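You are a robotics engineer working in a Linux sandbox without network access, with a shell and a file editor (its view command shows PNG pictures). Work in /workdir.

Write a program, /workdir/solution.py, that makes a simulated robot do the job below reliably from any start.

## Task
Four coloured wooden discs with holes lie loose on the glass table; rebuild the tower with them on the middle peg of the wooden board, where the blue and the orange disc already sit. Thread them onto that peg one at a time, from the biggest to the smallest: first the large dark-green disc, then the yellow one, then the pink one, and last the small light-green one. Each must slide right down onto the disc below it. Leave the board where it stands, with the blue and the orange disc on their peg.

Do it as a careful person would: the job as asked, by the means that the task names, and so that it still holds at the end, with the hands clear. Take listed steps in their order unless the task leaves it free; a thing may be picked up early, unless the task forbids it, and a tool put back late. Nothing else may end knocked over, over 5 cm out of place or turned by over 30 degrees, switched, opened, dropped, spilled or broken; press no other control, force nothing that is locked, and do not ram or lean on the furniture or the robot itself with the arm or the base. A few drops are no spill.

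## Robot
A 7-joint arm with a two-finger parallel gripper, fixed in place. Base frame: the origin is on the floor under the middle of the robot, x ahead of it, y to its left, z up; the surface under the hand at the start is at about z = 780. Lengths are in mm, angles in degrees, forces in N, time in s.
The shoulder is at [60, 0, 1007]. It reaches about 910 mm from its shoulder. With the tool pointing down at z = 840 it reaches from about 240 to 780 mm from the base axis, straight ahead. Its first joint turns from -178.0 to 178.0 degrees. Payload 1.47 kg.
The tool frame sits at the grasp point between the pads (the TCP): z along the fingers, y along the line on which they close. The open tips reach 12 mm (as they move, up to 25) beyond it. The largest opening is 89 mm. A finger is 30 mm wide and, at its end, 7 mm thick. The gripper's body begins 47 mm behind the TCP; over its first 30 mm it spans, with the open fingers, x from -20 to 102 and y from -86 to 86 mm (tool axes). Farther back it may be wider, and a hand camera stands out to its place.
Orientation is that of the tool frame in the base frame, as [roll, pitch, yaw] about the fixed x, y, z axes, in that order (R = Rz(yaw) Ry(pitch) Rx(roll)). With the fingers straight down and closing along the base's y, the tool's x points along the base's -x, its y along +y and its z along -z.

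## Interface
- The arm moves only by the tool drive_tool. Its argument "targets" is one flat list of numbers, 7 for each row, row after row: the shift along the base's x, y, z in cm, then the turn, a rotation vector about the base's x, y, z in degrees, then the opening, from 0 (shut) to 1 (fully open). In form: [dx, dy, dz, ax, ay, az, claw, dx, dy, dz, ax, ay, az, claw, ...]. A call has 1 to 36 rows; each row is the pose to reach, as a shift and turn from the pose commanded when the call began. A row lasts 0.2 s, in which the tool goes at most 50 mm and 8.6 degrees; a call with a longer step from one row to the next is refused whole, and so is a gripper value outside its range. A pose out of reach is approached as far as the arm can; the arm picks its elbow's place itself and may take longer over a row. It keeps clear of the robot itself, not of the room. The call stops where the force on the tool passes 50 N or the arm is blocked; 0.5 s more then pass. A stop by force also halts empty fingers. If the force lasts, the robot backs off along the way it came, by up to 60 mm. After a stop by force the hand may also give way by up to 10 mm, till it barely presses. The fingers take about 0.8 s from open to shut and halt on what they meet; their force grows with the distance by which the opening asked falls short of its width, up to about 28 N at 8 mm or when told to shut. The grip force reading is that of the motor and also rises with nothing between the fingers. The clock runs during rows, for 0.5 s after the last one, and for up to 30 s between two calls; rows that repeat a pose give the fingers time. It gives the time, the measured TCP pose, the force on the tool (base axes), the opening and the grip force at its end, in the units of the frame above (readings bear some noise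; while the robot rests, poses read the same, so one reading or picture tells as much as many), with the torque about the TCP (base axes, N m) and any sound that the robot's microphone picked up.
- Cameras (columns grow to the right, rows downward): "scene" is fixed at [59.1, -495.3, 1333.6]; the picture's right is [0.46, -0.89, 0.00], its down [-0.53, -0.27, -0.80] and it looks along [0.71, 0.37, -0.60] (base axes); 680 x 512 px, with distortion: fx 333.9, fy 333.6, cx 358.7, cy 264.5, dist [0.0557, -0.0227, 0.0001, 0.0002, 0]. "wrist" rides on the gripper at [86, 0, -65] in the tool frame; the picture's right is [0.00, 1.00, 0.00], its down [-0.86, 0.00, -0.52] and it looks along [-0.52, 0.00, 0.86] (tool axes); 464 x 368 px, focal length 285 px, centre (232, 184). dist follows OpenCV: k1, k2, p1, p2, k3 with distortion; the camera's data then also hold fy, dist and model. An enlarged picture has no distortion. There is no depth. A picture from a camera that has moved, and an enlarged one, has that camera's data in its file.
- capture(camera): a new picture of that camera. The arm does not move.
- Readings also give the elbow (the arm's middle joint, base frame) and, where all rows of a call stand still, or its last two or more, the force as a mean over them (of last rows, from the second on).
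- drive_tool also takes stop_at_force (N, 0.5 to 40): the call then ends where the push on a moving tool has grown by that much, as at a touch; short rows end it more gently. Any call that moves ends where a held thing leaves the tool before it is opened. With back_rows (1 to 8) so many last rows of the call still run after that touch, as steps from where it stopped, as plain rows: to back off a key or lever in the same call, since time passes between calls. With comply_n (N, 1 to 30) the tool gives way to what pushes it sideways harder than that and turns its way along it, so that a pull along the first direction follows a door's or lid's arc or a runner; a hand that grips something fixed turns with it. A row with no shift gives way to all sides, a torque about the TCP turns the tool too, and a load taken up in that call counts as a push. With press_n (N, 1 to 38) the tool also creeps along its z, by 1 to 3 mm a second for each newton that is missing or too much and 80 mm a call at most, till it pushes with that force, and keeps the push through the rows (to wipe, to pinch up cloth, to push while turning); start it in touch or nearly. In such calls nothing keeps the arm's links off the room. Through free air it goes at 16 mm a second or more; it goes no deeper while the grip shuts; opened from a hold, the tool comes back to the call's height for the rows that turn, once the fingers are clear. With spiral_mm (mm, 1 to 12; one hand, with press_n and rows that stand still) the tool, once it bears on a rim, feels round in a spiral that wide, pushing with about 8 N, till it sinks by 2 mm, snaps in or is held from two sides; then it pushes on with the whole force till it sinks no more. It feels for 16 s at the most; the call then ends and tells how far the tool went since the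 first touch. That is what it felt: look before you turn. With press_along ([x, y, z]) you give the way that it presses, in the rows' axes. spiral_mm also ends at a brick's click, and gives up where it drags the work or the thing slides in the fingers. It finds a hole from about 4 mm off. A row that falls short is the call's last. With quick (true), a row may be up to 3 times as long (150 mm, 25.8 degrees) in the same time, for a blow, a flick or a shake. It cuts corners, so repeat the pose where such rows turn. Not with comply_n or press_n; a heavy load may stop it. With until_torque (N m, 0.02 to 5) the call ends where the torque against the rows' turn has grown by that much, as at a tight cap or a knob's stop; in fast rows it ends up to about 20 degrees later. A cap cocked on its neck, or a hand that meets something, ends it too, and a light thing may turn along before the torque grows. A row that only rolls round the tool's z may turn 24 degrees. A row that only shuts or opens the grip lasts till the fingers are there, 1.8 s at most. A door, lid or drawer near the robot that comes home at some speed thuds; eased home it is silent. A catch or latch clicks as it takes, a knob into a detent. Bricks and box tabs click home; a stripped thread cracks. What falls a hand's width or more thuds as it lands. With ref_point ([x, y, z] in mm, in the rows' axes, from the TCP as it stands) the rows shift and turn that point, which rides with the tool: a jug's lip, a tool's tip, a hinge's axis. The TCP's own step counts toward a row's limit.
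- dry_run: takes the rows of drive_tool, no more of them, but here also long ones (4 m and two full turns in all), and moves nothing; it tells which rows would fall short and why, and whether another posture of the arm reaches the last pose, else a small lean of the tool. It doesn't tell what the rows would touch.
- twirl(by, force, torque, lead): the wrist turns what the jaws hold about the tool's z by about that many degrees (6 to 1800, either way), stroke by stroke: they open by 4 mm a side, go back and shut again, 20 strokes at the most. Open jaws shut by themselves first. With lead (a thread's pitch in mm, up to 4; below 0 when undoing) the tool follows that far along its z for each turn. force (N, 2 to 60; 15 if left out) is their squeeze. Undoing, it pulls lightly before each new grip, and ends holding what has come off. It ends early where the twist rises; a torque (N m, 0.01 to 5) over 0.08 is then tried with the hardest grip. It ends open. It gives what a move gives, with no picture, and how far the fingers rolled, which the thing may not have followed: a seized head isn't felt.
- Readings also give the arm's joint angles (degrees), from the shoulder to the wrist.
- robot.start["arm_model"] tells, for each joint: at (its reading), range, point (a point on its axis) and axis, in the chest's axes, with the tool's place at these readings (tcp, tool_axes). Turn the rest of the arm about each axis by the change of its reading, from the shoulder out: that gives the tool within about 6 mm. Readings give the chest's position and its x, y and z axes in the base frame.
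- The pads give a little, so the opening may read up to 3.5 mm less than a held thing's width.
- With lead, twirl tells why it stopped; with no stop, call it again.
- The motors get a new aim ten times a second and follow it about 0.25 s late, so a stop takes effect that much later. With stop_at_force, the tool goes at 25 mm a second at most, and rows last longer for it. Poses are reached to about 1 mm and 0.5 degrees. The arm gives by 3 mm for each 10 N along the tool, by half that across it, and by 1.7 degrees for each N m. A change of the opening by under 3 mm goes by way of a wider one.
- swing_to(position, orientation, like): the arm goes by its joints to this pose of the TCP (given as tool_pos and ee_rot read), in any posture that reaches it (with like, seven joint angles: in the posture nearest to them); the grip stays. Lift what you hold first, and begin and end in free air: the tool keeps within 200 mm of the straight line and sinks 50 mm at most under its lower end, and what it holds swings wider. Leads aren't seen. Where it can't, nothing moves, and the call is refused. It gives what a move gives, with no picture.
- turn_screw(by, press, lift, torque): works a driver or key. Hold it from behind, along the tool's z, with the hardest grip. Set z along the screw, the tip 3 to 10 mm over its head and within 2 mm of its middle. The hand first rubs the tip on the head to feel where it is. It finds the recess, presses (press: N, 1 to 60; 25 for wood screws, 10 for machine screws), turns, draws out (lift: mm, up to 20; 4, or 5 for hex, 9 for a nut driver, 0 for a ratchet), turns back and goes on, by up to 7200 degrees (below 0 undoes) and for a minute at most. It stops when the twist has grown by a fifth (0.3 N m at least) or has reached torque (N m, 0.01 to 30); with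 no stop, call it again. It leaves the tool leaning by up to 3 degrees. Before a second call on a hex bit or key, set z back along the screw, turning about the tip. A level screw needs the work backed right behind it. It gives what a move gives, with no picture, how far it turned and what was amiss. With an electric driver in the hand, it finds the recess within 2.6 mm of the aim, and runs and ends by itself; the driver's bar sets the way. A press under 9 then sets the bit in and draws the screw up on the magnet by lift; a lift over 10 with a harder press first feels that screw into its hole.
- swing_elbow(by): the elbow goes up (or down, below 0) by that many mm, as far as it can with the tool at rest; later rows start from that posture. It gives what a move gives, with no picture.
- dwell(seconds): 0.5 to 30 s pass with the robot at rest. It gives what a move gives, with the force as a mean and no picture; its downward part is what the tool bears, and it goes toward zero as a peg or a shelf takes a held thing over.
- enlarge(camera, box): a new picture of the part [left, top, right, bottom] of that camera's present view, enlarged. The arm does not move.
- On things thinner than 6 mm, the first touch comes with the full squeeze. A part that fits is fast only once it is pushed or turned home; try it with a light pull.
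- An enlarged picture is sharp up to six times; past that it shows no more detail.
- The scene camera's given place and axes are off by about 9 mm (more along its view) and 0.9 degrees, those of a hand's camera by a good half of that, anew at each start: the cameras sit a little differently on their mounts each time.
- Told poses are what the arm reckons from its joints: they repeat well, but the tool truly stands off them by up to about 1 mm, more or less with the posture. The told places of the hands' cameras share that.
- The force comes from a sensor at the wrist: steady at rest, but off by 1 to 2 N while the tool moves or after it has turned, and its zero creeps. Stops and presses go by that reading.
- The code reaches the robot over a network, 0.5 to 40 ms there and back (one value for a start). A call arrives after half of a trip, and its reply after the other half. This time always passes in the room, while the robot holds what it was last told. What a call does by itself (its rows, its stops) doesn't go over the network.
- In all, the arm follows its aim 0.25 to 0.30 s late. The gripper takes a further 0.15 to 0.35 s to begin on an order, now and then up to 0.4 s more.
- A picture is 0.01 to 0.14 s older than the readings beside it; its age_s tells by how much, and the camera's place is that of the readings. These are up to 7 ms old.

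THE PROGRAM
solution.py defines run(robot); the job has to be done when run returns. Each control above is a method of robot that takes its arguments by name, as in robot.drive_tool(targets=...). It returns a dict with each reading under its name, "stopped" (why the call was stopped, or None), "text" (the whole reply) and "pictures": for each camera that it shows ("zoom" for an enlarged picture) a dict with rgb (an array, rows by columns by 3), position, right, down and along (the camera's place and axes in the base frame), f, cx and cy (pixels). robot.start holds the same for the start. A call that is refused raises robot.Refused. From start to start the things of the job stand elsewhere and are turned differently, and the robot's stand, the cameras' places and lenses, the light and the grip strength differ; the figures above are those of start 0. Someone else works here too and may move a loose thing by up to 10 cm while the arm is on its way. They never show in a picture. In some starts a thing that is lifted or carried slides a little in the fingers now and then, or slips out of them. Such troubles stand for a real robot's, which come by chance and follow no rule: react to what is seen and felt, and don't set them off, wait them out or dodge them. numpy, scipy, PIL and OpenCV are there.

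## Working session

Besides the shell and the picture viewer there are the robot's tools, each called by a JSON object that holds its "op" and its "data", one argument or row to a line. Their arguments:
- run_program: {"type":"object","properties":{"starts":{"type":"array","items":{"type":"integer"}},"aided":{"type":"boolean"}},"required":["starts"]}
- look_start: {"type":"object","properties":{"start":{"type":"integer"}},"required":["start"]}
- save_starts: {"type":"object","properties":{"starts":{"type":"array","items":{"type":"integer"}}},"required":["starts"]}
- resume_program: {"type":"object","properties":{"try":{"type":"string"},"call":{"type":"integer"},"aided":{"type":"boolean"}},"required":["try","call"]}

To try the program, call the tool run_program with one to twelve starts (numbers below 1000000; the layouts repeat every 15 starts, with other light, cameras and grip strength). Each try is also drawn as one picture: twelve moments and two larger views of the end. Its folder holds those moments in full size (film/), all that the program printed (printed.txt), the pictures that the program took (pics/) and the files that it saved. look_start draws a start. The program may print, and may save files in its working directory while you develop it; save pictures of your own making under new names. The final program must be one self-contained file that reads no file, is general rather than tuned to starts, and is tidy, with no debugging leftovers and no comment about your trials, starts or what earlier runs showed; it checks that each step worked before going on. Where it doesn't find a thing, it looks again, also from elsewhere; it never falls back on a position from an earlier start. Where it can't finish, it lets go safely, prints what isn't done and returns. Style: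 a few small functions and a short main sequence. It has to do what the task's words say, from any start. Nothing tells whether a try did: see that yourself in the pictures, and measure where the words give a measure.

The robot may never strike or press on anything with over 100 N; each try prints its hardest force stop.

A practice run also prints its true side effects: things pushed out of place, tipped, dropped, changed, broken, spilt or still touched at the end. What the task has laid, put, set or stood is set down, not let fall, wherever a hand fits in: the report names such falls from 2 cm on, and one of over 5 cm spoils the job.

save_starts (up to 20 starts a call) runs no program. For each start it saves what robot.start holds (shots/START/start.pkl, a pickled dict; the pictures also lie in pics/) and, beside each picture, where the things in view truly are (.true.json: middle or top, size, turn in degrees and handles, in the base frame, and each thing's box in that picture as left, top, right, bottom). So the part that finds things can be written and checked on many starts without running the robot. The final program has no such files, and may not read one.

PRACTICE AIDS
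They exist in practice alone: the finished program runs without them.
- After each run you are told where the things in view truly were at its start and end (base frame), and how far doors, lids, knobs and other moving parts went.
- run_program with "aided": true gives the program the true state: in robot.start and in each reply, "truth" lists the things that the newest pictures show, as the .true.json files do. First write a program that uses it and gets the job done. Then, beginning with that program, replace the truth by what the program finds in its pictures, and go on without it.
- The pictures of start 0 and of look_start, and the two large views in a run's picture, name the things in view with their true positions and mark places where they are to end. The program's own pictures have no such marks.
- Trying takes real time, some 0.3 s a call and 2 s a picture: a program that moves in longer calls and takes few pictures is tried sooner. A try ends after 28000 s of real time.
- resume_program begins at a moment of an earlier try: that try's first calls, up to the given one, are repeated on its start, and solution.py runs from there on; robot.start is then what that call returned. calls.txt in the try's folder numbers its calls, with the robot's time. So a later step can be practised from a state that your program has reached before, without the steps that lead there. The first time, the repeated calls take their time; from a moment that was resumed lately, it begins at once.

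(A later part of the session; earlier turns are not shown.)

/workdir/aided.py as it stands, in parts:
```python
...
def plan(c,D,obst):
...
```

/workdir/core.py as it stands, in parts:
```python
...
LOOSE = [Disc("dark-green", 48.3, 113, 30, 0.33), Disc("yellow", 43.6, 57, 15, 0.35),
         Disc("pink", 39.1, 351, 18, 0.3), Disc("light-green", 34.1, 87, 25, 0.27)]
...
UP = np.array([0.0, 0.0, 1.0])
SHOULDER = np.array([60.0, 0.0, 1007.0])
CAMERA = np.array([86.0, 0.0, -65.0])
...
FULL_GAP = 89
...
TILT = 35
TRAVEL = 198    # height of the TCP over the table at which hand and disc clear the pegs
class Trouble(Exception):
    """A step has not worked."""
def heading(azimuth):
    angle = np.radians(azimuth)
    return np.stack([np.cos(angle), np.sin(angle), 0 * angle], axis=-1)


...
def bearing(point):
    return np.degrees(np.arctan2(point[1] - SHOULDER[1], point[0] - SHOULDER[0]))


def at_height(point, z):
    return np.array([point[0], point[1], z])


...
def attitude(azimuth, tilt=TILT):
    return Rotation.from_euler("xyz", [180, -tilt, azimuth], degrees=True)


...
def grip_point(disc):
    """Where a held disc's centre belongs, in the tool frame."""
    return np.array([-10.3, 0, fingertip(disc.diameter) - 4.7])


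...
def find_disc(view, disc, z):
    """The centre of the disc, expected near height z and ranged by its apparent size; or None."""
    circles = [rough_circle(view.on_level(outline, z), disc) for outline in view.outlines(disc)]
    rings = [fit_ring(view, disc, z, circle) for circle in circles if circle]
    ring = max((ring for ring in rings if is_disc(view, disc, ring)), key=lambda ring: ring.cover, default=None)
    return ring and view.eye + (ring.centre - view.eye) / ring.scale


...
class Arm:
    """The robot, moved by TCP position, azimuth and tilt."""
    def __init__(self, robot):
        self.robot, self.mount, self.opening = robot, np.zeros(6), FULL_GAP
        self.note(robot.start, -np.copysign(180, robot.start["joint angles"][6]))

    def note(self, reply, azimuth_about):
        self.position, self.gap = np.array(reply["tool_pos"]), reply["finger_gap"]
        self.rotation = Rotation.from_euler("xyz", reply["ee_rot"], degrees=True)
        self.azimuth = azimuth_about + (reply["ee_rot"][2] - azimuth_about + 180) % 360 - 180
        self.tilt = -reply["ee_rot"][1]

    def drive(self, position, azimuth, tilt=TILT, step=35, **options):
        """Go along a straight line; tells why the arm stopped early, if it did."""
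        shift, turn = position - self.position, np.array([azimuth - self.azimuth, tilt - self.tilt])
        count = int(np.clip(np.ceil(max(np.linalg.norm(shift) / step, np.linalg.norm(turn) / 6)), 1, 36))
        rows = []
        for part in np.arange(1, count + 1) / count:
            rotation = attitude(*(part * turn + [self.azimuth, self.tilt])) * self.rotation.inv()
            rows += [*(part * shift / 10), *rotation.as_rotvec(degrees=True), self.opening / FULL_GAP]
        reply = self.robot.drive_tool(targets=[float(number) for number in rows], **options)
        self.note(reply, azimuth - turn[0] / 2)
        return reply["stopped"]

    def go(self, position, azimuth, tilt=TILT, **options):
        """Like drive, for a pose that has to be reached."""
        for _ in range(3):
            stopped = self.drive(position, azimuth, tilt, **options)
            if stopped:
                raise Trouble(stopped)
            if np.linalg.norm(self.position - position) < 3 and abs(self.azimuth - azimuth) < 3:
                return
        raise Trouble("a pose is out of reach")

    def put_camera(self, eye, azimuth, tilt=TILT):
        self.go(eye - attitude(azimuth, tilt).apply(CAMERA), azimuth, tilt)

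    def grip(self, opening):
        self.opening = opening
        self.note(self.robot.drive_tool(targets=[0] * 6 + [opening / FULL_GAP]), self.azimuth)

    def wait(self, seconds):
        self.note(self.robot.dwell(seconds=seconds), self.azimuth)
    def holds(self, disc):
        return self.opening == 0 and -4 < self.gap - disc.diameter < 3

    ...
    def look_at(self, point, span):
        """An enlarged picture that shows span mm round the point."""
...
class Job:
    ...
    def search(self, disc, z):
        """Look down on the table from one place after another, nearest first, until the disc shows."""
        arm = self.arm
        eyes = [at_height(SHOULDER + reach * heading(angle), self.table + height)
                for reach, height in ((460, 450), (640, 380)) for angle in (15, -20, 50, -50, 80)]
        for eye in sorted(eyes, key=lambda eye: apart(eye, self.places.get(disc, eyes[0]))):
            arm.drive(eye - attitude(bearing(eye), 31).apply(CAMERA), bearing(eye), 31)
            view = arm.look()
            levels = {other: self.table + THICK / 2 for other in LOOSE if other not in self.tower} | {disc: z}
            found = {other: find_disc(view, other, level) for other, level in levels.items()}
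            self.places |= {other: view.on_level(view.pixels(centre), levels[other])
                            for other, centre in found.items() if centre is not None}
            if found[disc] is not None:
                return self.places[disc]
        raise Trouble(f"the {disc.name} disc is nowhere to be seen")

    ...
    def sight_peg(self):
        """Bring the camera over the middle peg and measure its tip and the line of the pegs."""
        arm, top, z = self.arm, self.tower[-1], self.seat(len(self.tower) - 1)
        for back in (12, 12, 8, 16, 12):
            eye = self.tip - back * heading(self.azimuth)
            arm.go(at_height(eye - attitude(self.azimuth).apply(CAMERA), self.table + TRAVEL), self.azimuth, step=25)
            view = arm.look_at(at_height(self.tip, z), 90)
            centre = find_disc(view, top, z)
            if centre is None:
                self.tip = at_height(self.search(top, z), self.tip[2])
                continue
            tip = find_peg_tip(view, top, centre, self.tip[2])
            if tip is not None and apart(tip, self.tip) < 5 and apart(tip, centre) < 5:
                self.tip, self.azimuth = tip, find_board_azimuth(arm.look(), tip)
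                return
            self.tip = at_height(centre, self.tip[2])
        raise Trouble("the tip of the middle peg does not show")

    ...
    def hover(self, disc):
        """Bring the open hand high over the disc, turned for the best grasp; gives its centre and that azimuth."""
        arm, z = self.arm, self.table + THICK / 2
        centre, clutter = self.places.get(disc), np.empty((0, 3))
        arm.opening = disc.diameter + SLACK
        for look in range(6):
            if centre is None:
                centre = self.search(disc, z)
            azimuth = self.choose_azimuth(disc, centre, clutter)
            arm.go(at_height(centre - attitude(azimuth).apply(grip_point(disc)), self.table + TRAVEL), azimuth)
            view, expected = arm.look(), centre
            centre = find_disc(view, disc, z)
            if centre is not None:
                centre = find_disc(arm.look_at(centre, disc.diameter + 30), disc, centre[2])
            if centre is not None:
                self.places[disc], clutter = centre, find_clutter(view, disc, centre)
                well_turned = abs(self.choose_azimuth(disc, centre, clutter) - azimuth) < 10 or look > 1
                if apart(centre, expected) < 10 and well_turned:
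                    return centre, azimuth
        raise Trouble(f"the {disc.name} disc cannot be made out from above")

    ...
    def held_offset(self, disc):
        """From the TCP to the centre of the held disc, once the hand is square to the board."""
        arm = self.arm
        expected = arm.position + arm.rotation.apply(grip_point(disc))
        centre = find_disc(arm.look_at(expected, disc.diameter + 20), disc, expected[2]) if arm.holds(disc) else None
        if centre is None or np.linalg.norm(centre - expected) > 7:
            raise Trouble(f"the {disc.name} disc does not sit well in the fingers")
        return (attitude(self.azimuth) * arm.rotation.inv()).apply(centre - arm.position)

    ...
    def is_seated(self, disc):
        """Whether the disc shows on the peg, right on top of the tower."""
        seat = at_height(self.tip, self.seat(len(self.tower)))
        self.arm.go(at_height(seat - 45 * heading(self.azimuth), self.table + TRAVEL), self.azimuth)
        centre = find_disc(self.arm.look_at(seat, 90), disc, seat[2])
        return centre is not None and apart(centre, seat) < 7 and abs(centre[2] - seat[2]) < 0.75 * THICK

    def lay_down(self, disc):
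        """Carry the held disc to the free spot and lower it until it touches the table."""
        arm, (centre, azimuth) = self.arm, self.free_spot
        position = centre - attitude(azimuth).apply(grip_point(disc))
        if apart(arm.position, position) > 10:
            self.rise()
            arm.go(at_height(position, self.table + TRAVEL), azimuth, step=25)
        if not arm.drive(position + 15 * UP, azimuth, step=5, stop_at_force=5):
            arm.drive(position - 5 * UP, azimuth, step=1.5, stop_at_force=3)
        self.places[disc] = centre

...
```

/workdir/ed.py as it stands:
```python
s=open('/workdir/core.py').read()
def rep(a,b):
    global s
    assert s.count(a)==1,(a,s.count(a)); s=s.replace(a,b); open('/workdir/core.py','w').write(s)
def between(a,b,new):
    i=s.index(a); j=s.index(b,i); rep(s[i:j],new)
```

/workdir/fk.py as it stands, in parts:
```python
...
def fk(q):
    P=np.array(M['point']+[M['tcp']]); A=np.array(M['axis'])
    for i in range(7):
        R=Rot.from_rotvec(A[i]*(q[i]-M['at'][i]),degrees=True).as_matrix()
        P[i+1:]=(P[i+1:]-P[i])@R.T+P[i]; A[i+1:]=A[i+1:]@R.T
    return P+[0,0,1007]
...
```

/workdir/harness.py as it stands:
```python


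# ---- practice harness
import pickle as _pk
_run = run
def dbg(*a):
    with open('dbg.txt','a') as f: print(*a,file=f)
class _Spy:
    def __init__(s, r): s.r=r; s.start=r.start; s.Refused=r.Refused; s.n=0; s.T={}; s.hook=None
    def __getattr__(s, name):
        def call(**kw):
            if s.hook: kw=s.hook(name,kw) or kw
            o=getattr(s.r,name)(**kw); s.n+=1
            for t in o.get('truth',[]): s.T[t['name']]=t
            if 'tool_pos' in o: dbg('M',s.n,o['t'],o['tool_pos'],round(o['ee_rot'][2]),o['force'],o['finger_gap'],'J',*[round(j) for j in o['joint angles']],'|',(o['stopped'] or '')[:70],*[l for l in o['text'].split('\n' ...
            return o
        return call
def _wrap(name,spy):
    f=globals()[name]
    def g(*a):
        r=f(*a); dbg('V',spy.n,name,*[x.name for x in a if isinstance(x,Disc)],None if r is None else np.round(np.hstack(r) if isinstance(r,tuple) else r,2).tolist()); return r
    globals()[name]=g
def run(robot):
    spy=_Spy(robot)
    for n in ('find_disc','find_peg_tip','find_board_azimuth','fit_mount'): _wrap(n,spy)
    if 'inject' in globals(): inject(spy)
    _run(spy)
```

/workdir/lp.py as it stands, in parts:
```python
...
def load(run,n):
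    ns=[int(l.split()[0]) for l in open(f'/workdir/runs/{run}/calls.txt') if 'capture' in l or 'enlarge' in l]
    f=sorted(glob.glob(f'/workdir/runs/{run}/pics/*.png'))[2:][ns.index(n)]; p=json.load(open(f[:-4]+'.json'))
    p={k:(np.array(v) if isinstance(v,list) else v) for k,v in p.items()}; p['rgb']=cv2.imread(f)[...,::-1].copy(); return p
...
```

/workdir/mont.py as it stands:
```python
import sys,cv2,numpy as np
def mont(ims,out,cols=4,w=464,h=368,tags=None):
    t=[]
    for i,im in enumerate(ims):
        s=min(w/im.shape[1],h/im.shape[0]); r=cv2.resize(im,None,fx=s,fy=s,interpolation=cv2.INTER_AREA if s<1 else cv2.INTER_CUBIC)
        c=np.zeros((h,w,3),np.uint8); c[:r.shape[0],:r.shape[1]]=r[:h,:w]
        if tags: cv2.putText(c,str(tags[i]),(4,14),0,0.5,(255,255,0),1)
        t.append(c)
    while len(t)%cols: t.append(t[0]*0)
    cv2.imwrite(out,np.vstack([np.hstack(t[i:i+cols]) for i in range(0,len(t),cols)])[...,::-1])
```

```bash
cd /workdir && grep '^M' runs/008_start164/dbg.txt | awk '{print $2,$4,$5,$6,$7,"J",$13,$14,$15,$16,$17,$18,$19}' | awk '$4+0>960' | head -48; for r in runs/008_*; do echo $r $(grep '^M' $r/dbg.txt | awk '{if($13>m)m=$13; if($15<n)n=$15; if ($17>a)a=$17; if($17<b)b=$17; if($19>c)c=$19; if($19<d)d=$19} END{print "J1max",m,"J3min",n,"J5",b,a,"J7",d,c}'); done; python - <<'E'
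from lp import *
from mont import mont
r='008_start151'
ns=[int(l.split()[0]) for l in open(f'/workdir/runs/{r}/calls.txt') if 'capture' in l or 'enlarge' in l]
ns=[n for n in ns if 50<=n<=90][:12]
mont([load(r,n)['rgb'] for n in ns],'m.png',cols=4,w=320,h=254,tags=ns)
E
sed -n 78,112p runs/008_start151/dbg.txt | cut -c1-130
```

```text
1 [466.3, 108.6, 1130.3] 15 J 10 -34 4 133 4 50 -3
3 [410.6, 324.0, 1112.3] 10 J 4 -27 39 126 -4 47 37
5 [459.7, 27.0, 1105.0] 9 J 8 -42 -4 144 0 43 -5
7 [453.1, 211.6, 979.4] -61 J -51 -23 87 120 -13 66 102
9 [439.3, 176.3, 979.8] 9 J 10 -31 18 157 -6 20 24
11 [476.0, 150.3, 980.5] 99 J 85 -22 -74 126 16 59 -96
13 [469.5, 178.0, 987.1] 54 J 63 -6 -38 119 -4 66 -27
15 [468.8, 179.5, 987.1] -26 J 55 -6 -30 119 -3 66 53
17 [427.6, 169.6, 977.6] 9 J 50 -35 -23 156 -49 31 55
20 [603.9, 30.6, 977.4] 34 J 89 -37 -86 128 -34 28 -12
23 [608.8, 25.1, 968.5] 33 J 91 -37 -88 128 -35 26 -12
30 [608.9, 25.4, 978.6] 34 J 90 -36 -86 128 -34 28 -13
31 [428.0, 177.3, 976.5] -2 J 48 -30 -15 152 -49 37 69
35 [471.5, 175.7, 960.7] -2 J 46 -21 -20 148 -51 28 68
43 [436.5, 178.3, 978.3] -2 J 45 -29 -14 152 -47 35 68
44 [428.5, 177.9, 977.4] -2 J 45 -30 -13 153 -47 36 68
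46 [464.7, 108.4, 1129.2] 15 J 58 -42 -30 132 -32 57 24
48 [394.2, -88.8, 978.2] 76 J 58 -83 -67 135 -39 82 -58
51 [394.9, -86.6, 967.0] 75 J 58 -83 -68 136 -40 81 -58
58 [393.1, -85.4, 978.0] 76 J 58 -82 -67 136 -38 81 -58
59 [428.2, 177.0, 977.9] -2 J 48 -31 -16 153 -49 36 69
70 [436.7, 178.0, 977.7] -2 J 46 -29 -15 152 -48 35 68
71 [428.6, 177.9, 977.8] -2 J 46 -30 -14 153 -48 36 69
73 [465.1, 108.7, 1130.0] 15 J 58 -42 -30 132 -32 58 25
75 [639.8, 154.1, 1059.9] 15 J 75 4 -62 111 7 36 -5
77 [330.2, 322.5, 1128.9] 50 J 82 -38 -23 132 -24 54 18
79 [457.4, 510.0, 978.2] 52 J 86 17 -35 112 24 20 -17
82 [457.7, 511.3, 978.1] 7 J 112 38 -66 100 11 38 45
85 [457.9, 512.0, 967.5] 7 J 112 38 -65 101 11 37 45
92 [457.6, 511.9, 977.0] 6 J 111 37 -64 100 8 38 47
93 [427.6, 178.8, 978.0] -2 J 168 41 -134 155 19 27 20
97 [470.2, 176.2, 961.0] -2 J 158 31 -128 152 16 19 20
104 [435.8, 177.6, 977.3] -2 J 165 40 -132 154 21 26 18
105 [429.2, 177.6, 977.4] -2 J 167 41 -133 155 20 26 20
107 [377.3, 279.6, 977.7] 8 J 175 41 -126 151 20 29 26
108 [377.4, 279.5, 977.6] 8 J 175 41 -126 151 20 29 26
109 [377.4, 279.5, 977.7] 8 J 175 41 -126 151 20 29 26
110 [377.4, 279.5, 977.7] 8 J 175 41 -126 151 20 29 26
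111 [428.7, 178.1, 977.6] -2 J 164 43 -131 155 27 28 14
113 [377.4, 278.9, 978.1] 8 J 175 41 -126 151 20 28 26
114 [377.6, 278.5, 977.9] 8 J 175 41 -126 152 20 28 26
115 [377.6, 278.5, 978.0] 8 J 175 41 -126 152 20 28 26
116 [377.6, 278.5, 977.9] 8 J 175 41 -126 152 20 28 26
117 [428.5, 178.1, 977.0] -2 J 164 43 -130 155 27 28 15
119 [378.3, 278.3, 977.7] 8 J 175 41 -126 151 20 29 26
120 [378.3, 278.3, 977.6] 7 J 175 41 -126 151 20 29 26
121 [378.3, 278.3, 977.7] 7 J 175 41 -126 151 20 29 26
122 [378.3, 278.3, 977.7] 7 J 175 41 -126 151 20 29 26
runs/008_start150 J1max 162 J3min -147 J5 -105 49 J7 -112 152
runs/008_start151 J1max 170 J3min -152 J5 -96 11 J7 -90 120
runs/008_start152 J1max 112 J3min -117 J5 -80 126 J7 -113 146
runs/008_start153 J1max 97 J3min -91 J5 -83 92 J7 -111 103
runs/008_start154 J1max 139 J3min -149 J5 -86 60 J7 -85 126
runs/008_start155 J1max 156 J3min -134 J5 -86 113 J7 -100 119
runs/008_start156 J1max 129 J3min -113 J5 -82 96 J7 -102 101
runs/008_start158 J1max 115 J3min -127 J5 -86 66 J7 -102 121
runs/008_start159 J1max 138 J3min -141 J5 -84 42 J7 -93 119
runs/008_start160 J1max 137 J3min -119 J5 -82 41 J7 -111 124
runs/008_start161 J1max 163 J3min -149 J5 -106 42 J7 -113 123
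runs/008_start164 J1max 175 J3min -134 J5 -78 27 J7 -96 102
M 70 111.8 [525.5, 77.2, 976.6] -2 [0.2, 0.3, 0.2] 55.5 J 66 -29 -53 143 -62 33 59 | 
V 71 find_disc yellow None
M 72 113.8 [491.2, -144.7, 977.5] 34 [0.4, 0.2, 0.1] 61.6 J 58 -71 -73 135 -51 55 -23 | 
V 73 find_disc yellow [480.99, -120.51, 788.47]
V 74 find_disc yellow [481.32, -120.83, 788.38]
M 75 115.0 [479.7, -122.6, 977.3] 45 [-0.4, -0.5, 0.3] 61.6 J 60 -74 -72 135 -49 60 -32 | 
V 76 find_disc yellow [480.6, -120.16, 786.52]
V 77 find_disc yellow [480.99, -120.55, 788.19]
M 78 115.8 [479.1, -122.6, 967.2] 44 [-0.5, -0.1, 0.2] 61.6 J 60 -73 -73 136 -49 59 -31 | 
M 79 122.0 [480.3, -122.3, 832.2] 44 [0.1, 0.1, -0.1] 61.6 J 62 -76 -95 140 -66 45 -33 | 
V 80 find_disc yellow [481.41, -120.35, 787.64]
M 81 123.8 [478.7, -121.8, 811.1] 44 [-0.1, -0.2, 0.1] 61.6 J 63 -76 -99 140 -69 42 -32 | 
M 82 125.9 [480.0, -122.5, 805.6] 44 [0.1, -0.2, 0.4] 61.6 J 64 -76 -100 140 -70 42 -32 | stopped in row 7: the force on the tool 
M 83 126.6 [480.1, -121.3, 809.0] 44 [0.1, 0.0, 0.1] 61.6 J 63 -76 -99 140 -69 42 -33 | 
M 84 128.5 [480.0, -121.3, 809.0] 44 [0.2, 0.0, -0.1] 44.0 J 63 -76 -99 140 -69 42 -33 | 
M 85 130.5 [479.7, -121.2, 977.3] 44 [0.2, 0.1, -0.4] 44.0 J 60 -73 -72 135 -48 60 -32 | 
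M 86 132.9 [525.7, 77.5, 977.0] -2 [0.3, -0.4, -0.3] 43.6 J 63 -27 -51 143 -61 32 58 | 
V 87 find_disc dark-green [571.68, 77.22, 827.76]
V 87 find_peg_tip dark-green [570.56, 76.75, 924.43]
V 88 find_board_azimuth -2.3
V 89 find_disc yellow [525.78, 78.44, 956.27]
M 90 134.6 [570.9, 76.1, 960.6] -2 [0.6, 0.0, -0.3] 43.6 J 73 -15 -64 137 -54 22 53 | 
V 91 find_disc yellow [571.29, 76.38, 939.83]
M 92 138.4 [569.3, 75.7, 930.1] -2 [0.0, 0.0, 0.2] 43.6 J 73 -8 -68 139 -52 13 54 | 
M 93 141.4 [570.0, 76.3, 871.8] -2 [0.0, 0.0, -0.3] 43.6 J 63 9 -58 144 -29 -4 40 | 
M 94 143.1 [570.7, 77.1, 868.3] -2 [-0.8, -0.4, 0.5] 42.8 J 62 10 -56 144 -28 -5 39 | stopped in row 6: the force on the tool chan
M 95 144.2 [570.6, 77.1, 868.2] -2 [-0.3, -0.1, 0.1] 55.5 J 62 10 -56 144 -28 -5 39 | 
M 96 145.8 [535.3, 77.8, 916.3] -2 [-0.1, 0.5, 0.0] 55.5 J 149 10 -140 150 -14 3 27 | 
M 97 146.9 [535.7, 78.5, 978.6] -2 [-0.1, -0.1, 0.2] 55.5 J 157 19 -146 146 6 16 10 | 
M 98 147.7 [526.1, 78.6, 977.8] -2 [-0.4, 0.0, 0.1] 55.5 J 159 21 -147 148 8 16 9 | 
V 99 find_disc yellow [569.55, 76.96, 848.34]
M 100 150.7 [565.3, 436.8, 975.8] 41 [-1.0, 0.2, 0.2] 57.6 J 170 -32 -121 104 -52 31 34 | 
V 101 find_disc pink [566.29, 436.94, 792.34]
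V 102 find_disc pink [566.7, 436.29, 789.01]
M 103 151.6 [564.6, 434.5, 968.6] 41 [-0.7, -0.3, 0.2] 57.6 J 168 -33 -120 105 -55 30 36 | 
```

View /workdir/m.png

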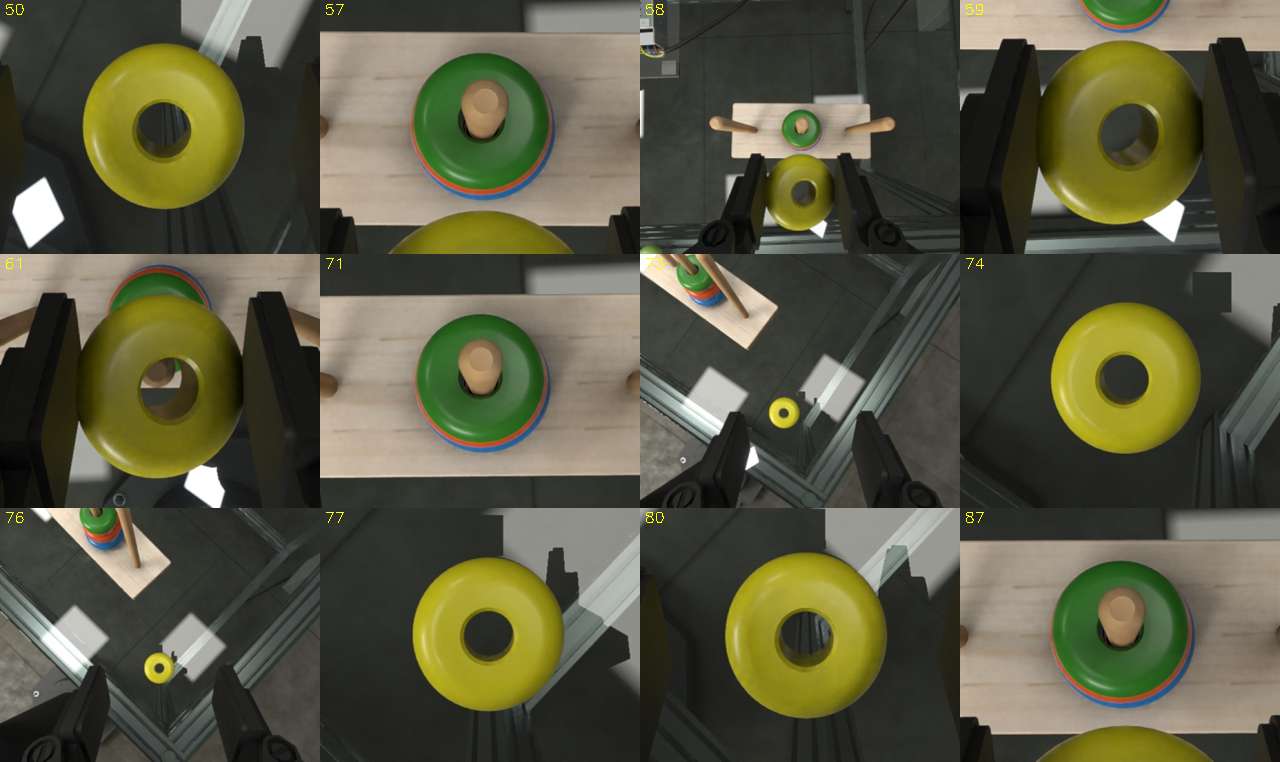

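```bash
cd /workdir && cat fk.py | head -30; cat core.py > solution.py; cat >> solution.py <<'E'

def run(robot):
    arm=Arm(robot); arm.azimuth=robot.start['ee_rot'][2]; arm.opening=0
    def show():
        o=robot.capture(camera='wrist'); t=[t for t in o['truth'] if t['name']=='yellow disc'][0]
        print(arm.position,arm.gap,t['centre'],t['tilt'])
    show(); p=arm.position.copy()
    for z in (820,817,815.5,814,812.5,811):
        s=arm.drive(at_height(p,z),arm.azimuth,step=1.5,stop_at_force=3); show()
        if s: print(s); break
    arm.grip(56); show(); arm.drive(arm.position+20*UP,arm.azimuth); show(); arm.drive(arm.position+40*UP,arm.azimuth); show()
E
```

```text
import pickle,glob,numpy as np
from scipy.spatial.transform import Rotation as Rot
M=pickle.load(open('/workdir/shots/0/start.pkl','rb'))['arm_model']
def fk(q):
    P=np.array(M['point']+[M['tcp']]); A=np.array(M['axis'])
    for i in range(7):
        R=Rot.from_rotvec(A[i]*(q[i]-M['at'][i]),degrees=True).as_matrix()
        P[i+1:]=(P[i+1:]-P[i])@R.T+P[i]; A[i+1:]=A[i+1:]@R.T
    return P+[0,0,1007]
def clear(q,c):
    P=fk(q); seg=np.linspace(P[3],P[4],30); tips=np.array([[c[0],c[1]+k,925] for k in(-68,0,68)])
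    return np.linalg.norm(seg[:,None]-tips,axis=2).min()
if __name__=='__main__':
  for f in sorted(glob.glob('runs/00[45]_*/log.pkl')):
    L=pickle.load(open(f,'rb'))
    print(min((round(clear(l[2]['joint angles'],l[3]['middle peg']['top'])),l[0]) for l in L),np.abs([l[2]['joint angles'] for l in L]).max(0).round(),end='; ')
```

{"op": "resume_program", "data": {
  "try": "008_start151",
  "call": 66,
  "aided": true
}}

```text
start 151: the program ran to its end; ended at 112 s after 17 calls; force stops 0; side effects: none; picture: runs/009_start151/film.png
truly, at the start (base frame, mm): large green disc middle [689.0, -178.0, 788.0], turned 161.0 degrees; middle peg top [571.0, 75.0, 792.0], turned -92.0 degrees; yellow disc middle [494.0, -144.0, 788.0], turned 15.0 degrees; pink disc middle [567.0, 436.0, 788.0], turned -165.0 degrees; small green disc middle [399.0, 296.0, 788.0], turned 131.0 degrees; orange disc middle [572.0, 76.0, 815.0], turned -73.0 degrees; blue disc middle [571.0, 75.0, 800.0], turned -90.0 degrees; wooden peg board middle [571.0, 75.0, 852.0], turned -92.0 degrees
truly, at the end (base frame, mm): yellow disc middle [491.0, -143.0, 788.0], turned 11.0 degrees; pink disc middle [567.0, 436.0, 788.0], turned -165.0 degrees; small green disc middle [399.0, 296.0, 788.0], turned 131.0 degrees; blue disc middle [571.0, 75.0, 800.0], turned -90.0 degrees; wooden peg board middle [571.0, 76.0, 852.0], turned -92.0 degrees; mains cord middle [823.0, -21.0, 783.0]; mains plug middle [845.0, -259.0, 678.0], turned 0.0 degrees
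truly, parts that move: terminal cover turns from 0 (shut) to 85 (open) degrees: -0 at the start, -0 to -0 on the way, -0 at the end
[ 491.2 -146.3  825.4] 40.4 [493.0, -145.0, 805.0] 23
[ 492.4 -145.7  819.5] 40.4 [494.0, -145.0, 799.0] 22
[ 490.7 -146.4  817.6] 40.4 [493.0, -145.0, 797.0] 22
[ 491.  -146.5  815.2] 40.4 [493.0, -145.0, 795.0] 23
[ 491.  -146.6  814.3] 40.4 [493.0, -145.0, 794.0] 23
[ 490.9 -146.6  813.5] 40.4 [493.0, -146.0, 793.0] 22
stopped in row 2: the force on the tool changed by as much as was asked; the commanded pose now lies on the row's line, as far along as the tool got
[ 490.9 -146.6  813.5] 56.4 [491.0, -143.0, 788.0] 0
[ 491.3 -146.3  834. ] 56.4 [491.0, -143.0, 788.0] 0
[ 491.5 -146.2  873.5] 56.4 [491.0, -143.0, 788.0] 0
```

```bash
cd /workdir && cat > gaps.py <<'E'
import glob,sys,re
for f in sorted(glob.glob(sys.argv[1]+'/dbg.txt')):
    out=[];cur=[]
    for l in open(f):
        if l[0]!='M': continue
        g=float(l.split(' J ')[0].split()[-1]); z=float(l.split(']')[0].split()[-1])
        if cur and g>cur[0][0]+5: out.append(cur); cur=[]; prev=g; continue
        if cur or (out or 1) and 'prev' in dir() and g<prev-12 and z<850: cur.append((g,z))
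        prev=g
    def fmt(c):
        r=[f'{c[0][0]}']; last=c[0][0]
        for g,z in c:
            if abs(g-last)>.5: r.append(f'{g}@{z:.0f}'); last=g
        return '>'.join(r)
    print(f.split('/')[1],' | '.join(map(fmt,out)))
E
python gaps.py 'runs/00[68]_*'; python - <<'E'
from fk import *
for q in ([15,0,0,100,0,45,0],[15,-10,0,105,0,50,0],[15,0,0,95,0,50,0]): print(fk(q)[-1].round())
E
```

```text
006_start103 48.9 | 44.0>42.4@978 | 39.6>38.8@979 | 33.6
006_start107 48.8 | 42.8>42.0@977 | 39.2 | 34.5
006_start112 48.8>47.2@976
006_start117 49.3 | 43.7 | 39.1 | 33.5
008_start150 47.5 | 42.8 | 39.2 | 34.6
008_start151 48.8 | 43.2>41.2@977>40.4@977>20.4@814 | 44.0>42.8@868 | 39.2 | 34.0>33.2@977
008_start152 48.9 | 43.2 | 39.3 | 34.3
008_start153 48.4 | 43.9 | 39.3 | 34.5
008_start154 48.9 | 42.9 | 38.3 | 33.2
008_start155 49.3 | 42.7>42.0@976 | 39.2>38.5@976 | 34.3
008_start156 48.8 | 44.0 | 39.3 | 33.7
008_start158 47.7 | 44.1 | 39.1 | 34.4
008_start159 47.6 | 42.8 | 38.4 | 33.2
008_start160 48.8 | 44.0 | 38.1>37.4@979 | 33.7
008_start161 47.6 | 44.0 | 39.2 | 34.4
008_start164 47.2 | 44.0 | 39.2
[ 646.  157. 1158.]
[ 594.  143. 1193.]
[ 643.  156. 1189.]
```

```bash
cd /workdir && cat core.py > solution.py; cat >> solution.py <<'E'

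def run(robot):
    arm=Arm(robot); arm.azimuth=robot.start['ee_rot'][2]; arm.opening=0
    def show(*a):
        o=robot.capture(camera='wrist'); t=[t for t in o['truth'] if t['name']=='yellow disc'][0]
        print(*a,arm.position,arm.gap,t['centre'],t['tilt'])
    show(); p=arm.position.copy()
    for step,f in ((.6,1.5),(.6,2),(.6,2),(.6,3),(1.5,3),(1.5,3),(1.5,6)):
        s=arm.drive(at_height(p,804),arm.azimuth,step=step,stop_at_force=f); show(step,f,bool(s))
        if arm.gap<30: break
        arm.drive(p,arm.azimuth,step=5)
    arm.grip(56); show(); arm.drive(arm.position+20*UP,arm.azimuth); show(); arm.drive(arm.position+40*UP,arm.azimuth); show()
E
```

```text
(no output)
```

{"op": "resume_program", "data": {
  "try": "008_start151",
  "call": 66,
  "aided": true
}}

```text
start 151: the program ran to its end; ended at 134 s after 21 calls; force stops 0; side effects: none; picture: runs/010_start151/film.png
truly, at the start (base frame, mm): large green disc middle [689.0, -178.0, 788.0], turned 161.0 degrees; middle peg top [571.0, 75.0, 792.0], turned -92.0 degrees; yellow disc middle [494.0, -144.0, 788.0], turned 15.0 degrees; pink disc middle [567.0, 436.0, 788.0], turned -165.0 degrees; small green disc middle [399.0, 296.0, 788.0], turned 131.0 degrees; orange disc middle [572.0, 76.0, 815.0], turned -73.0 degrees; blue disc middle [571.0, 75.0, 800.0], turned -90.0 degrees; wooden peg board middle [571.0, 75.0, 852.0], turned -92.0 degrees
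truly, at the end (base frame, mm): yellow disc middle [505.0, -169.0, 788.0], turned 41.0 degrees; pink disc middle [567.0, 436.0, 788.0], turned -165.0 degrees; small green disc middle [399.0, 296.0, 788.0], turned 131.0 degrees; blue disc middle [571.0, 75.0, 800.0], turned -90.0 degrees; wooden peg board middle [571.0, 76.0, 852.0], turned -92.0 degrees; mains cord middle [823.0, -21.0, 783.0]; mains plug middle [845.0, -259.0, 678.0], turned 0.0 degrees
[ 491.2 -146.3  825.4] 40.4 [493.0, -145.0, 805.0] 23
0.6 1.5 True [ 492.2 -145.5  813.8] 40.4 [494.0, -145.0, 793.0] 23
0.6 2 True [ 490.9 -146.7  813.7] 40.4 [493.0, -145.0, 793.0] 23
0.6 2 True [ 491.2 -145.7  813.7] 40.4 [493.0, -145.0, 793.0] 23
0.6 3 True [ 491.4 -146.6  813.6] 40.4 [493.0, -145.0, 793.0] 23
1.5 3 True [ 491.3 -146.3  811.2] 15.2 [493.0, -145.0, 801.0] 90
[ 491.3 -146.4  811.2] 55.5 [499.0, -157.0, 799.0] 124
[ 490.8 -146.1  831.2] 55.5 [499.0, -157.0, 799.0] 123
[ 490.7 -146.4  871.8] 55.5 [505.0, -169.0, 788.0] 180
```

```bash
cd /workdir && python - <<'E'
from ed import *
rep('''        self.tilt = -reply["ee_rot"][1]
''','''        self.tilt, self.joints = -reply["ee_rot"][1], np.array(reply["joint angles"])

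    def is_at(self, position, azimuth):
        return np.linalg.norm(self.position - position) < 3 and abs(self.azimuth - azimuth) < 3
''')
rep('''            if np.linalg.norm(self.position - position) < 3 and abs(self.azimuth - azimuth) < 3:
                return
''','''            if self.is_at(position, azimuth):
                return
''')
rep('''    def put_camera(self, eye, azimuth, tilt=TILT):
        self.go(eye''','''    def unwind(self):
        """Swing, high over the table, to the posture with the upper arm upright and no joint twisted."""
        ahead = float(bearing(self.position))
        goal = SHOULDER + 605 * heading(ahead) + 150 * UP
        self.drive(at_height(self.position, goal[2] - 70), self.azimuth, self.tilt)
        self.note(self.robot.swing_to(position=goal.tolist(), orientation=[180, -TILT, ahead],
                                      like=[ahead, 0, 0, 100, 0, 45, 0]), ahead)

    def fly(self, position, azimuth, tilt=TILT):
        """A move above the pegs. If it winds the shoulder near its end, it is made anew."""
        self.drive(position, azimuth, tilt, step=30)
        if abs(self.joints[:3]).max() > 150:
            self.unwind()
        if not self.is_at(position, azimuth):
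            self.go(position, azimuth, tilt, step=30)

    def put_camera(self, eye, azimuth, tilt):
        self.fly(eye''')
rep('''            arm.drive(eye - attitude(bearing(eye), 31).apply(CAMERA), bearing(eye), 31)''','''            arm.put_camera(eye, bearing(eye), 31)''')
rep('''            arm.go(at_height(eye - attitude(self.azimuth).apply(CAMERA), self.table + TRAVEL), self.azimuth, step=25)''','''            arm.fly(at_height(eye - attitude(self.azimuth).apply(CAMERA), self.table + TRAVEL), self.azimuth)''')
rep('''            arm.go(at_height(centre - attitude(azimuth).apply(grip_point(disc)), self.table + TRAVEL), azimuth)''','''            arm.fly(at_height(centre - attitude(azimuth).apply(grip_point(disc)), self.table + TRAVEL), azimuth)''')
rep('''        self.arm.go(at_height(seat - 45''','''        self.arm.fly(at_height(seat - 45''')
rep('''            arm.go(at_height(position, self.table + TRAVEL), azimuth, step=25)
        if not arm.drive(position + 15 * UP, azimuth, step=5, stop_at_force=5):
            arm.drive(position - 5 * UP, azimuth, step=1.5, stop_at_force=3)''','''            arm.fly(at_height(position, self.table + TRAVEL), azimuth)
        if not arm.drive(position + 20 * UP, azimuth, step=5, stop_at_force=5):
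            arm.drive(position - 3 * UP, azimuth, step=0.6, stop_at_force=2)''')
rep('''def drive(self, position, azimuth, tilt=TILT, step=35, **options):''','''def drive(self, position, azimuth, tilt=TILT, step=30, **options):''')
rep('''        self.drive(position, azimuth, tilt, step=30)''','''        self.drive(position, azimuth, tilt)''')
rep('''            self.go(position, azimuth, tilt, step=30)''','''            self.go(position, azimuth, tilt)''')
rep('''        self.robot, self.mount, self.opening = robot, np.zeros(6), FULL_GAP
''','''        self.robot, self.mount = robot, np.zeros(6)
        self.opening = self.gap_at_grip = FULL_GAP
''')
rep('''[opening / FULL_GAP]), self.azimuth)
''','''[opening / FULL_GAP]), self.azimuth)
        self.gap_at_grip = self.gap
''')
rep('''        expected = arm.position + arm.rotation.apply(grip_point(disc))
        centre = find_disc(arm.look_at(expected, disc.diameter + 20), disc, expected[2]) if arm.holds(disc) else None
''','''        if arm.gap < arm.gap_at_grip - 0.04 * disc.diameter:
            raise Trouble(f"the {disc.name} disc has tipped in the fingers or left them")
        expected = arm.position + arm.rotation.apply(grip_point(disc))
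        centre = find_disc(arm.look_at(expected, disc.diameter + 20), disc, expected[2])
''')
E
cat core.py harness.py > solution.py
```

```text
(no output)
```

{"op": "run_program", "data": {
  "starts": [164,151]
}}

```text
start 164: the program ran to its end; ended at 186 s after 137 calls; force stops 0; side effects: none; picture: runs/011_start164/film.png
truly, at the start (base frame, mm): large green disc middle [610.0, 25.0, 788.0], turned 109.0 degrees; middle peg top [471.0, 175.0, 792.0], turned -92.0 degrees; yellow disc middle [394.0, -85.0, 788.0], turned -109.0 degrees; pink disc middle [459.0, 511.0, 788.0], turned -79.0 degrees; small green disc middle [311.0, 413.0, 788.0], turned -69.0 degrees; orange disc middle [472.0, 176.0, 815.0], turned -73.0 degrees; blue disc middle [471.0, 175.0, 800.0], turned -90.0 degrees; wooden peg board middle [471.0, 175.0, 852.0], turned -92.0 degrees
truly, at the end (base frame, mm): large green disc middle [472.0, 175.0, 831.0], turned 74.0 degrees; middle peg top [472.0, 176.0, 792.0], turned -92.0 degrees; yellow disc middle [473.0, 176.0, 846.0], turned 173.0 degrees; pink disc middle [472.0, 176.0, 861.0], turned -148.0 degrees; small green disc middle [472.0, 176.0, 876.0], turned -93.0 degrees; orange disc middle [473.0, 176.0, 815.0], turned -73.0 degrees; blue disc middle [472.0, 176.0, 800.0], turned -90.0 degrees; wooden peg board middle [472.0, 176.0, 852.0], turned -92.0 degrees; terminal cover middle [603.0, 417.0, 816.0], turned to -0.0 degrees (shut 0.0, open 85.0); mains cord middle [723.0, 79.0, 783.0]; red stop button middle [631.0, 523.0, 869.0], slid to 0.0 (shut 0.0, open 4.0)
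truly, parts that move: terminal cover turns from 0 (shut) to 85 (open) degrees: -0 at the start, -0 to -0 on the way, -0 at the end; red stop button slides from 0 (shut) to 4 (open) mm: 0 at the start, 0 to 0 on the way, 0 at the end; servo flange turns from 0 (shut) to 360 (open) degrees: 0 at the start, 0 to 0 on the way, 0 at the end
The tower is rebuilt.

start 151: the program ran to its end; ended at 179 s after 124 calls; force stops 0; side effects: none; picture: runs/011_start151/film.png
truly, at the start (base frame, mm): large green disc middle [689.0, -178.0, 788.0], turned 161.0 degrees; middle peg top [571.0, 75.0, 792.0], turned -92.0 degrees; yellow disc middle [494.0, -144.0, 788.0], turned 15.0 degrees; pink disc middle [567.0, 436.0, 788.0], turned -165.0 degrees; small green disc middle [399.0, 296.0, 788.0], turned 131.0 degrees; orange disc middle [572.0, 76.0, 815.0], turned -73.0 degrees; blue disc middle [571.0, 75.0, 800.0], turned -90.0 degrees; wooden peg board middle [571.0, 75.0, 852.0], turned -92.0 degrees
truly, at the end (base frame, mm): large green disc middle [572.0, 76.0, 831.0], turned 166.0 degrees; middle peg top [571.0, 76.0, 792.0], turned -92.0 degrees; yellow disc middle [572.0, 76.0, 846.0], turned -17.0 degrees; pink disc middle [571.0, 75.0, 861.0], turned 156.0 degrees; small green disc middle [572.0, 75.0, 876.0], turned 139.0 degrees; orange disc middle [572.0, 76.0, 815.0], turned -74.0 degrees; blue disc middle [571.0, 75.0, 800.0], turned -90.0 degrees; wooden peg board middle [571.0, 76.0, 852.0], turned -92.0 degrees; terminal cover middle [703.0, 317.0, 816.0], turned to -0.0 degrees (shut 0.0, open 85.0); mains cord middle [823.0, -21.0, 783.0]; red stop button middle [731.0, 423.0, 869.0], slid to 0.0 (shut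 0.0, open 4.0)
truly, parts that move: terminal cover turns from 0 (shut) to 85 (open) degrees: -0 at the start, -0 to -0 on the way, -0 at the end; red stop button slides from 0 (shut) to 4 (open) mm: 0 at the start, 0 to 0 on the way, 0 at the end
The tower is rebuilt.
```

```bash
cd /workdir && for r in runs/011_*; do grep swing_to $r/calls.txt | cut -c1-200; for n in $(grep swing_to $r/calls.txt | awk '{print $1}'); do grep -B2 -A1 "^M $n " $r/dbg.txt | cut -c1-130; done; done; python gaps.py 'runs/011_*'
```

```text
19 35.7 s swing_to
M 17 30.8 [526.0, 80.9, 978.1] -7 [2.9, 0.2, -1.1] 88.8 J 152 23 -138 148 9 17 14 | 
M 18 32.2 [526.1, 80.8, 1086.6] -7 [2.6, 0.0, -1.1] 88.8 J 150 32 -142 134 16 38 6 | 
M 19 35.7 [655.9, 103.9, 1157.1] 10 [2.7, 0.4, -1.5] 88.8 J 31 0 -21 101 0 45 0 | 
M 20 37.9 [526.0, 80.8, 978.9] -6 [2.9, 0.1, -1.2] 88.8 J 18 -17 -8 146 -35 21 46 | 
011_start151 48.8>47.6@961 | 43.2>42.4@960 | 39.2 | 34.0
011_start164 47.5 | 44.0 | 39.2 | 34.5
```

```bash
cd /workdir && python - <<'E'
from ed import *
rep('''        self.drive(position, azimuth, tilt)
        if abs(self.joints''','''        stopped = self.drive(position, azimuth, tilt)
        if stopped:
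            raise Trouble(stopped)
        if abs(self.joints''')
E
cat > inj_drop.py <<'E'

def inject(spy):
    # practice only: let the disc go at a random moment of the carry
    rng=np.random.default_rng(int(abs(sum(spy.start['tool_pos']))*10)+int(spy.start['pictures']['wrist']['rgb'].sum()))
    st={}; plan={d.name:(int(rng.choice([0,1,1,2,2])),rng.uniform(.2,1)) for d in LOOSE}
    pick=Job.pick; drive=Arm.drive
    def truth(tag):
        o=spy.capture(camera='scene'); o=spy.capture(camera='wrist')
        t=spy.T[{'dark-green':'large green','light-green':'small green'}.get(st['d'].name,st['d'].name)+' disc']
        print(tag,spy.n,st['d'].name,np.round(np.array(t['centre'])-at_height(st['job'].tip,0)),t['tilt'])
    def p(self,disc): st['d']=disc; st['job']=self; st['k']=0; return pick(self,disc)
    Job.pick=p
    def d(self,position,azimuth,tilt=TILT,**kw):
        if self.opening==0 and st['d'].name in plan:
            k,f=plan[st['d'].name]
            if st['k']==k:
                del plan[st['d'].name]
                drive(self,self.position+f*(position-self.position),self.azimuth+f*(azimuth-self.azimuth))
                g=self.gap_at_grip; self.grip(self.gap+8); self.grip(0); self.gap_at_grip=g; truth(f'DROP {k} {f:.1f}')
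                return 'the held thing left the tool'
            st['k']+=1
        return drive(self,position,azimuth,tilt,**kw)
    Arm.drive=d
E
cat core.py harness.py inj_drop.py > solution.py
```

```text
(no output)
```

{"op": "run_program", "data": {
  "starts": [150,152,153,155],
  "aided": true
}}

```text
start 150: the program ran to its end; ended at 309 s after 216 calls; force stops 0; side effects: none; picture: runs/012_start150/film.png
truly, at the start (base frame, mm): large green disc middle [632.0, -117.0, 788.0], turned -147.0 degrees; middle peg top [521.0, 125.0, 792.0], turned -92.0 degrees; yellow disc middle [348.0, 40.0, 788.0], turned 32.0 degrees; pink disc middle [507.0, 522.0, 788.0], turned -157.0 degrees; small green disc middle [478.0, 399.0, 788.0], turned 42.0 degrees; orange disc middle [522.0, 126.0, 815.0], turned -73.0 degrees; blue disc middle [521.0, 125.0, 800.0], turned -90.0 degrees; wooden peg board middle [521.0, 125.0, 852.0], turned -92.0 degrees
truly, at the end (base frame, mm): large green disc middle [161.0, 128.0, 54.0], turned -27.0 degrees; middle peg top [521.0, 125.0, 792.0], turned -92.0 degrees; yellow disc middle [348.0, 40.0, 788.0], turned 32.0 degrees; pink disc middle [507.0, 522.0, 788.0], turned -157.0 degrees; small green disc middle [478.0, 399.0, 788.0], turned 42.0 degrees
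truly, parts that move: terminal cover turns from 0 (shut) to 85 (open) degrees: -0 at the start, -0 to -0 on the way, -0 at the end; red stop button slides from 0 (shut) to 4 (open) mm: 0 at the start, 0 to 0 on the way, 0 at the end
DROP 2 0.2 39 dark-green [-361.    3.   54.] 0
Trying again: the held thing left the tool
Trying again: the dark-green disc is nowhere to be seen
Trying again: the dark-green disc is nowhere to be seen
Trying again: the dark-green disc is nowhere to be seen
Trying again: the dark-green disc is nowhere to be seen
Trying again: the dark-green disc is nowhere to be seen
Trying again: the dark-green disc is nowhere to be seen
Stopped: the dark-green disc is nowhere to be seen. Discs not on the tower: dark-green, yellow, pink, light-green.

start 152: the program ran to its end; ended at 218 s after 178 calls; force stops 0; side effects: disc green was dropped, not set down; picture: runs/012_start152/film.png
truly, at the start (base frame, mm): large green disc middle [616.0, 30.0, 788.0], turned -160.0 degrees; middle peg top [521.0, 175.0, 792.0], turned -92.0 degrees; yellow disc middle [356.0, 150.0, 788.0], turned -21.0 degrees; pink disc middle [471.0, 548.0, 788.0], turned 59.0 degrees; small green disc middle [449.0, 342.0, 788.0], turned -17.0 degrees; orange disc middle [522.0, 176.0, 815.0], turned -73.0 degrees; blue disc middle [521.0, 175.0, 800.0], turned -90.0 degrees; wooden peg board middle [521.0, 175.0, 852.0], turned -92.0 degrees; terminal cover middle [653.0, 417.0, 816.0], turned to -0.0 degrees (shut 0.0, open 85.0); red stop button middle [681.0, 523.0, 869.0], slid to 0.0 (shut 0.0, open 4.0); power unit middle [723.0, 464.0, 818.0], turned -90.0 degrees; black capacitor middle [785.0, 508.0, 863.0], turned -90.0 degrees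; mains cord middle [773.0, 79.0, 783.0]
truly, at the end (base frame, mm): large green disc middle [466.0, 166.0, 794.0], turned 47.0 degrees; middle peg top [521.0, 175.0, 792.0], turned -93.0 degrees; yellow disc middle [356.0, 150.0, 788.0], turned -21.0 degrees; pink disc middle [471.0, 548.0, 788.0], turned 59.0 degrees; small green disc middle [449.0, 342.0, 788.0], turned -17.0 degrees; orange disc middle [523.0, 174.0, 815.0], turned -74.0 degrees; blue disc middle [521.0, 174.0, 800.0], turned -90.0 degrees; wooden peg board middle [521.0, 175.0, 852.0], turned -93.0 degrees; terminal cover middle [653.0, 417.0, 816.0], turned to -0.0 degrees (shut 0.0, open 85.0); mains cord middle [773.0, 79.0, 783.0]; red stop button middle [681.0, 523.0, 869.0], slid to 0.0 (shut 0.0, open 4.0); power unit middle [723.0, 464.0, 818.0], turned -90.0 degrees
truly, parts that move: terminal cover turns from 0 (shut) to 85 (open) degrees: -0 at the start, -0 to -0 on the way, -0 at the end; red stop button slides from 0 (shut) to 4 (open) mm: 0 at the start, 0 to 0 on the way, 0 at the end
DROP 2 0.5 39 dark-green [-54. -10. 794.] 157
Trying again: the held thing left the tool
Trying again: the dark-green disc cannot be made out from above
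Trying again: the dark-green disc cannot be made out from above
Trying again: stopped in row 30: the force on the tool changed by as much as was asked; the commanded pose now lies on the row's line, as far along as the tool got
Trying again: the dark-green disc is no longer under the hand
Trying again: stopped in row 27: the force on the tool changed by as much as was asked; the commanded pose now lies on the row's line, as far along as the tool got
Trying again: stopped in row 18: the force on the tool changed by as much as was asked; the commanded pose now lies on the row's line, as far along as the tool got
Stopped: the dark-green disc is no longer under the hand. Discs not on the tower: dark-green, yellow, pink, light-green.

start 153: the program ran to its end; ended at 539 s after 254 calls; force stops 0; side effects: disc green was dropped, not set down; picture: runs/012_start153/film.png
truly, at the start (base frame, mm): large green disc middle [658.0, 5.0, 788.0], turned 130.0 degrees; middle peg top [471.0, 175.0, 792.0], turned -92.0 degrees; yellow disc middle [327.0, -32.0, 788.0], turned -154.0 degrees; pink disc middle [423.0, 562.0, 788.0], turned -26.0 degrees; small green disc middle [371.0, 418.0, 788.0], turned 176.0 degrees; orange disc middle [472.0, 176.0, 815.0], turned -73.0 degrees; blue disc middle [471.0, 175.0, 800.0], turned -90.0 degrees; wooden peg board middle [471.0, 175.0, 852.0], turned -92.0 degrees
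truly, at the end (base frame, mm): large green disc middle [428.0, 176.0, 799.0], turned 81.0 degrees; middle peg top [471.0, 175.0, 792.0], turned -92.0 degrees; yellow disc middle [327.0, -32.0, 788.0], turned -154.0 degrees; pink disc middle [423.0, 562.0, 788.0], turned -26.0 degrees; small green disc middle [371.0, 418.0, 788.0], turned 176.0 degrees
truly, parts that move: terminal cover turns from 0 (shut) to 85 (open) degrees: -0 at the start, -0 to -0 on the way, -0 at the end; red stop button slides from 0 (shut) to 4 (open) mm: 0 at the start, 0 to 0 on the way, 0 at the end
DROP 2 0.8 39 dark-green [-43.   2. 799.] 135
Trying again: the held thing left the tool
Trying again: the dark-green disc is nowhere to be seen
Trying again: the dark-green disc is nowhere to be seen
Trying again: the dark-green disc is nowhere to be seen
Trying again: the dark-green disc is nowhere to be seen
Trying again: the dark-green disc is nowhere to be seen
Trying again: the dark-green disc is nowhere to be seen
Stopped: the dark-green disc is nowhere to be seen. Discs not on the tower: dark-green, yellow, pink, light-green.

start 155: the program ran to its end; ended at 466 s after 325 calls; force stops 0; side effects: disc pink on the floor; disc green was dropped, not set down; disc yellow was dropped, not set down; disc pink was dropped, not set down; picture: runs/012_start155/film.png
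truly, at the start (base frame, mm): large green disc middle [634.0, 69.0, 788.0], turned 157.0 degrees; middle peg top [521.0, 125.0, 792.0], turned -92.0 degrees; yellow disc middle [392.0, -65.0, 788.0], turned 163.0 degrees; pink disc middle [500.0, 539.0, 788.0], turned -92.0 degrees; small green disc middle [465.0, 356.0, 788.0], turned 15.0 degrees; orange disc middle [522.0, 126.0, 815.0], turned -73.0 degrees; blue disc middle [521.0, 125.0, 800.0], turned -90.0 degrees; wooden peg board middle [521.0, 125.0, 852.0], turned -92.0 degrees; terminal cover middle [653.0, 367.0, 816.0], turned to -0.0 degrees (shut 0.0, open 85.0); red stop button middle [680.0, 473.0, 869.0], slid to 0.0 (shut 0.0, open 4.0); power unit middle [723.0, 414.0, 818.0], turned -90.0 degrees; mains cord middle [773.0, 29.0, 783.0]
truly, at the end (base frame, mm): large green disc middle [522.0, 126.0, 831.0], turned 162.0 degrees; yellow disc middle [521.0, 126.0, 846.0], turned 133.0 degrees
truly, parts that move: terminal cover turns from 0 (shut) to 85 (open) degrees: -0 at the start, -0 to -0 on the way, -0 at the end; red stop button slides from 0 (shut) to 4 (open) mm: 0 at the start, 0 to 0 on the way, 0 at the end
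DROP 1 0.4 35 dark-green [ 92.  -5. 788.] 180
Trying again: the held thing left the tool
DROP 2 0.3 93 yellow [-146.  -95.  788.] 180
Trying again: the held thing left the tool
DROP 1 0.9 148 pink [-816.  629.   12.] 156
Trying again: the held thing left the tool
Trying again: the pink disc is nowhere to be seen
Trying again: the pink disc is nowhere to be seen
Trying again: the pink disc is nowhere to be seen
Trying again: the pink disc is nowhere to be seen
Trying again: the pink disc is nowhere to be seen
Trying again: the pink disc is nowhere to be seen
Stopped: the pink disc is nowhere to be seen. Discs not on the tower: pink, light-green.
```

```bash
cd /workdir && cat core.py harness.py > solution.py
```

```text
(no output)
```

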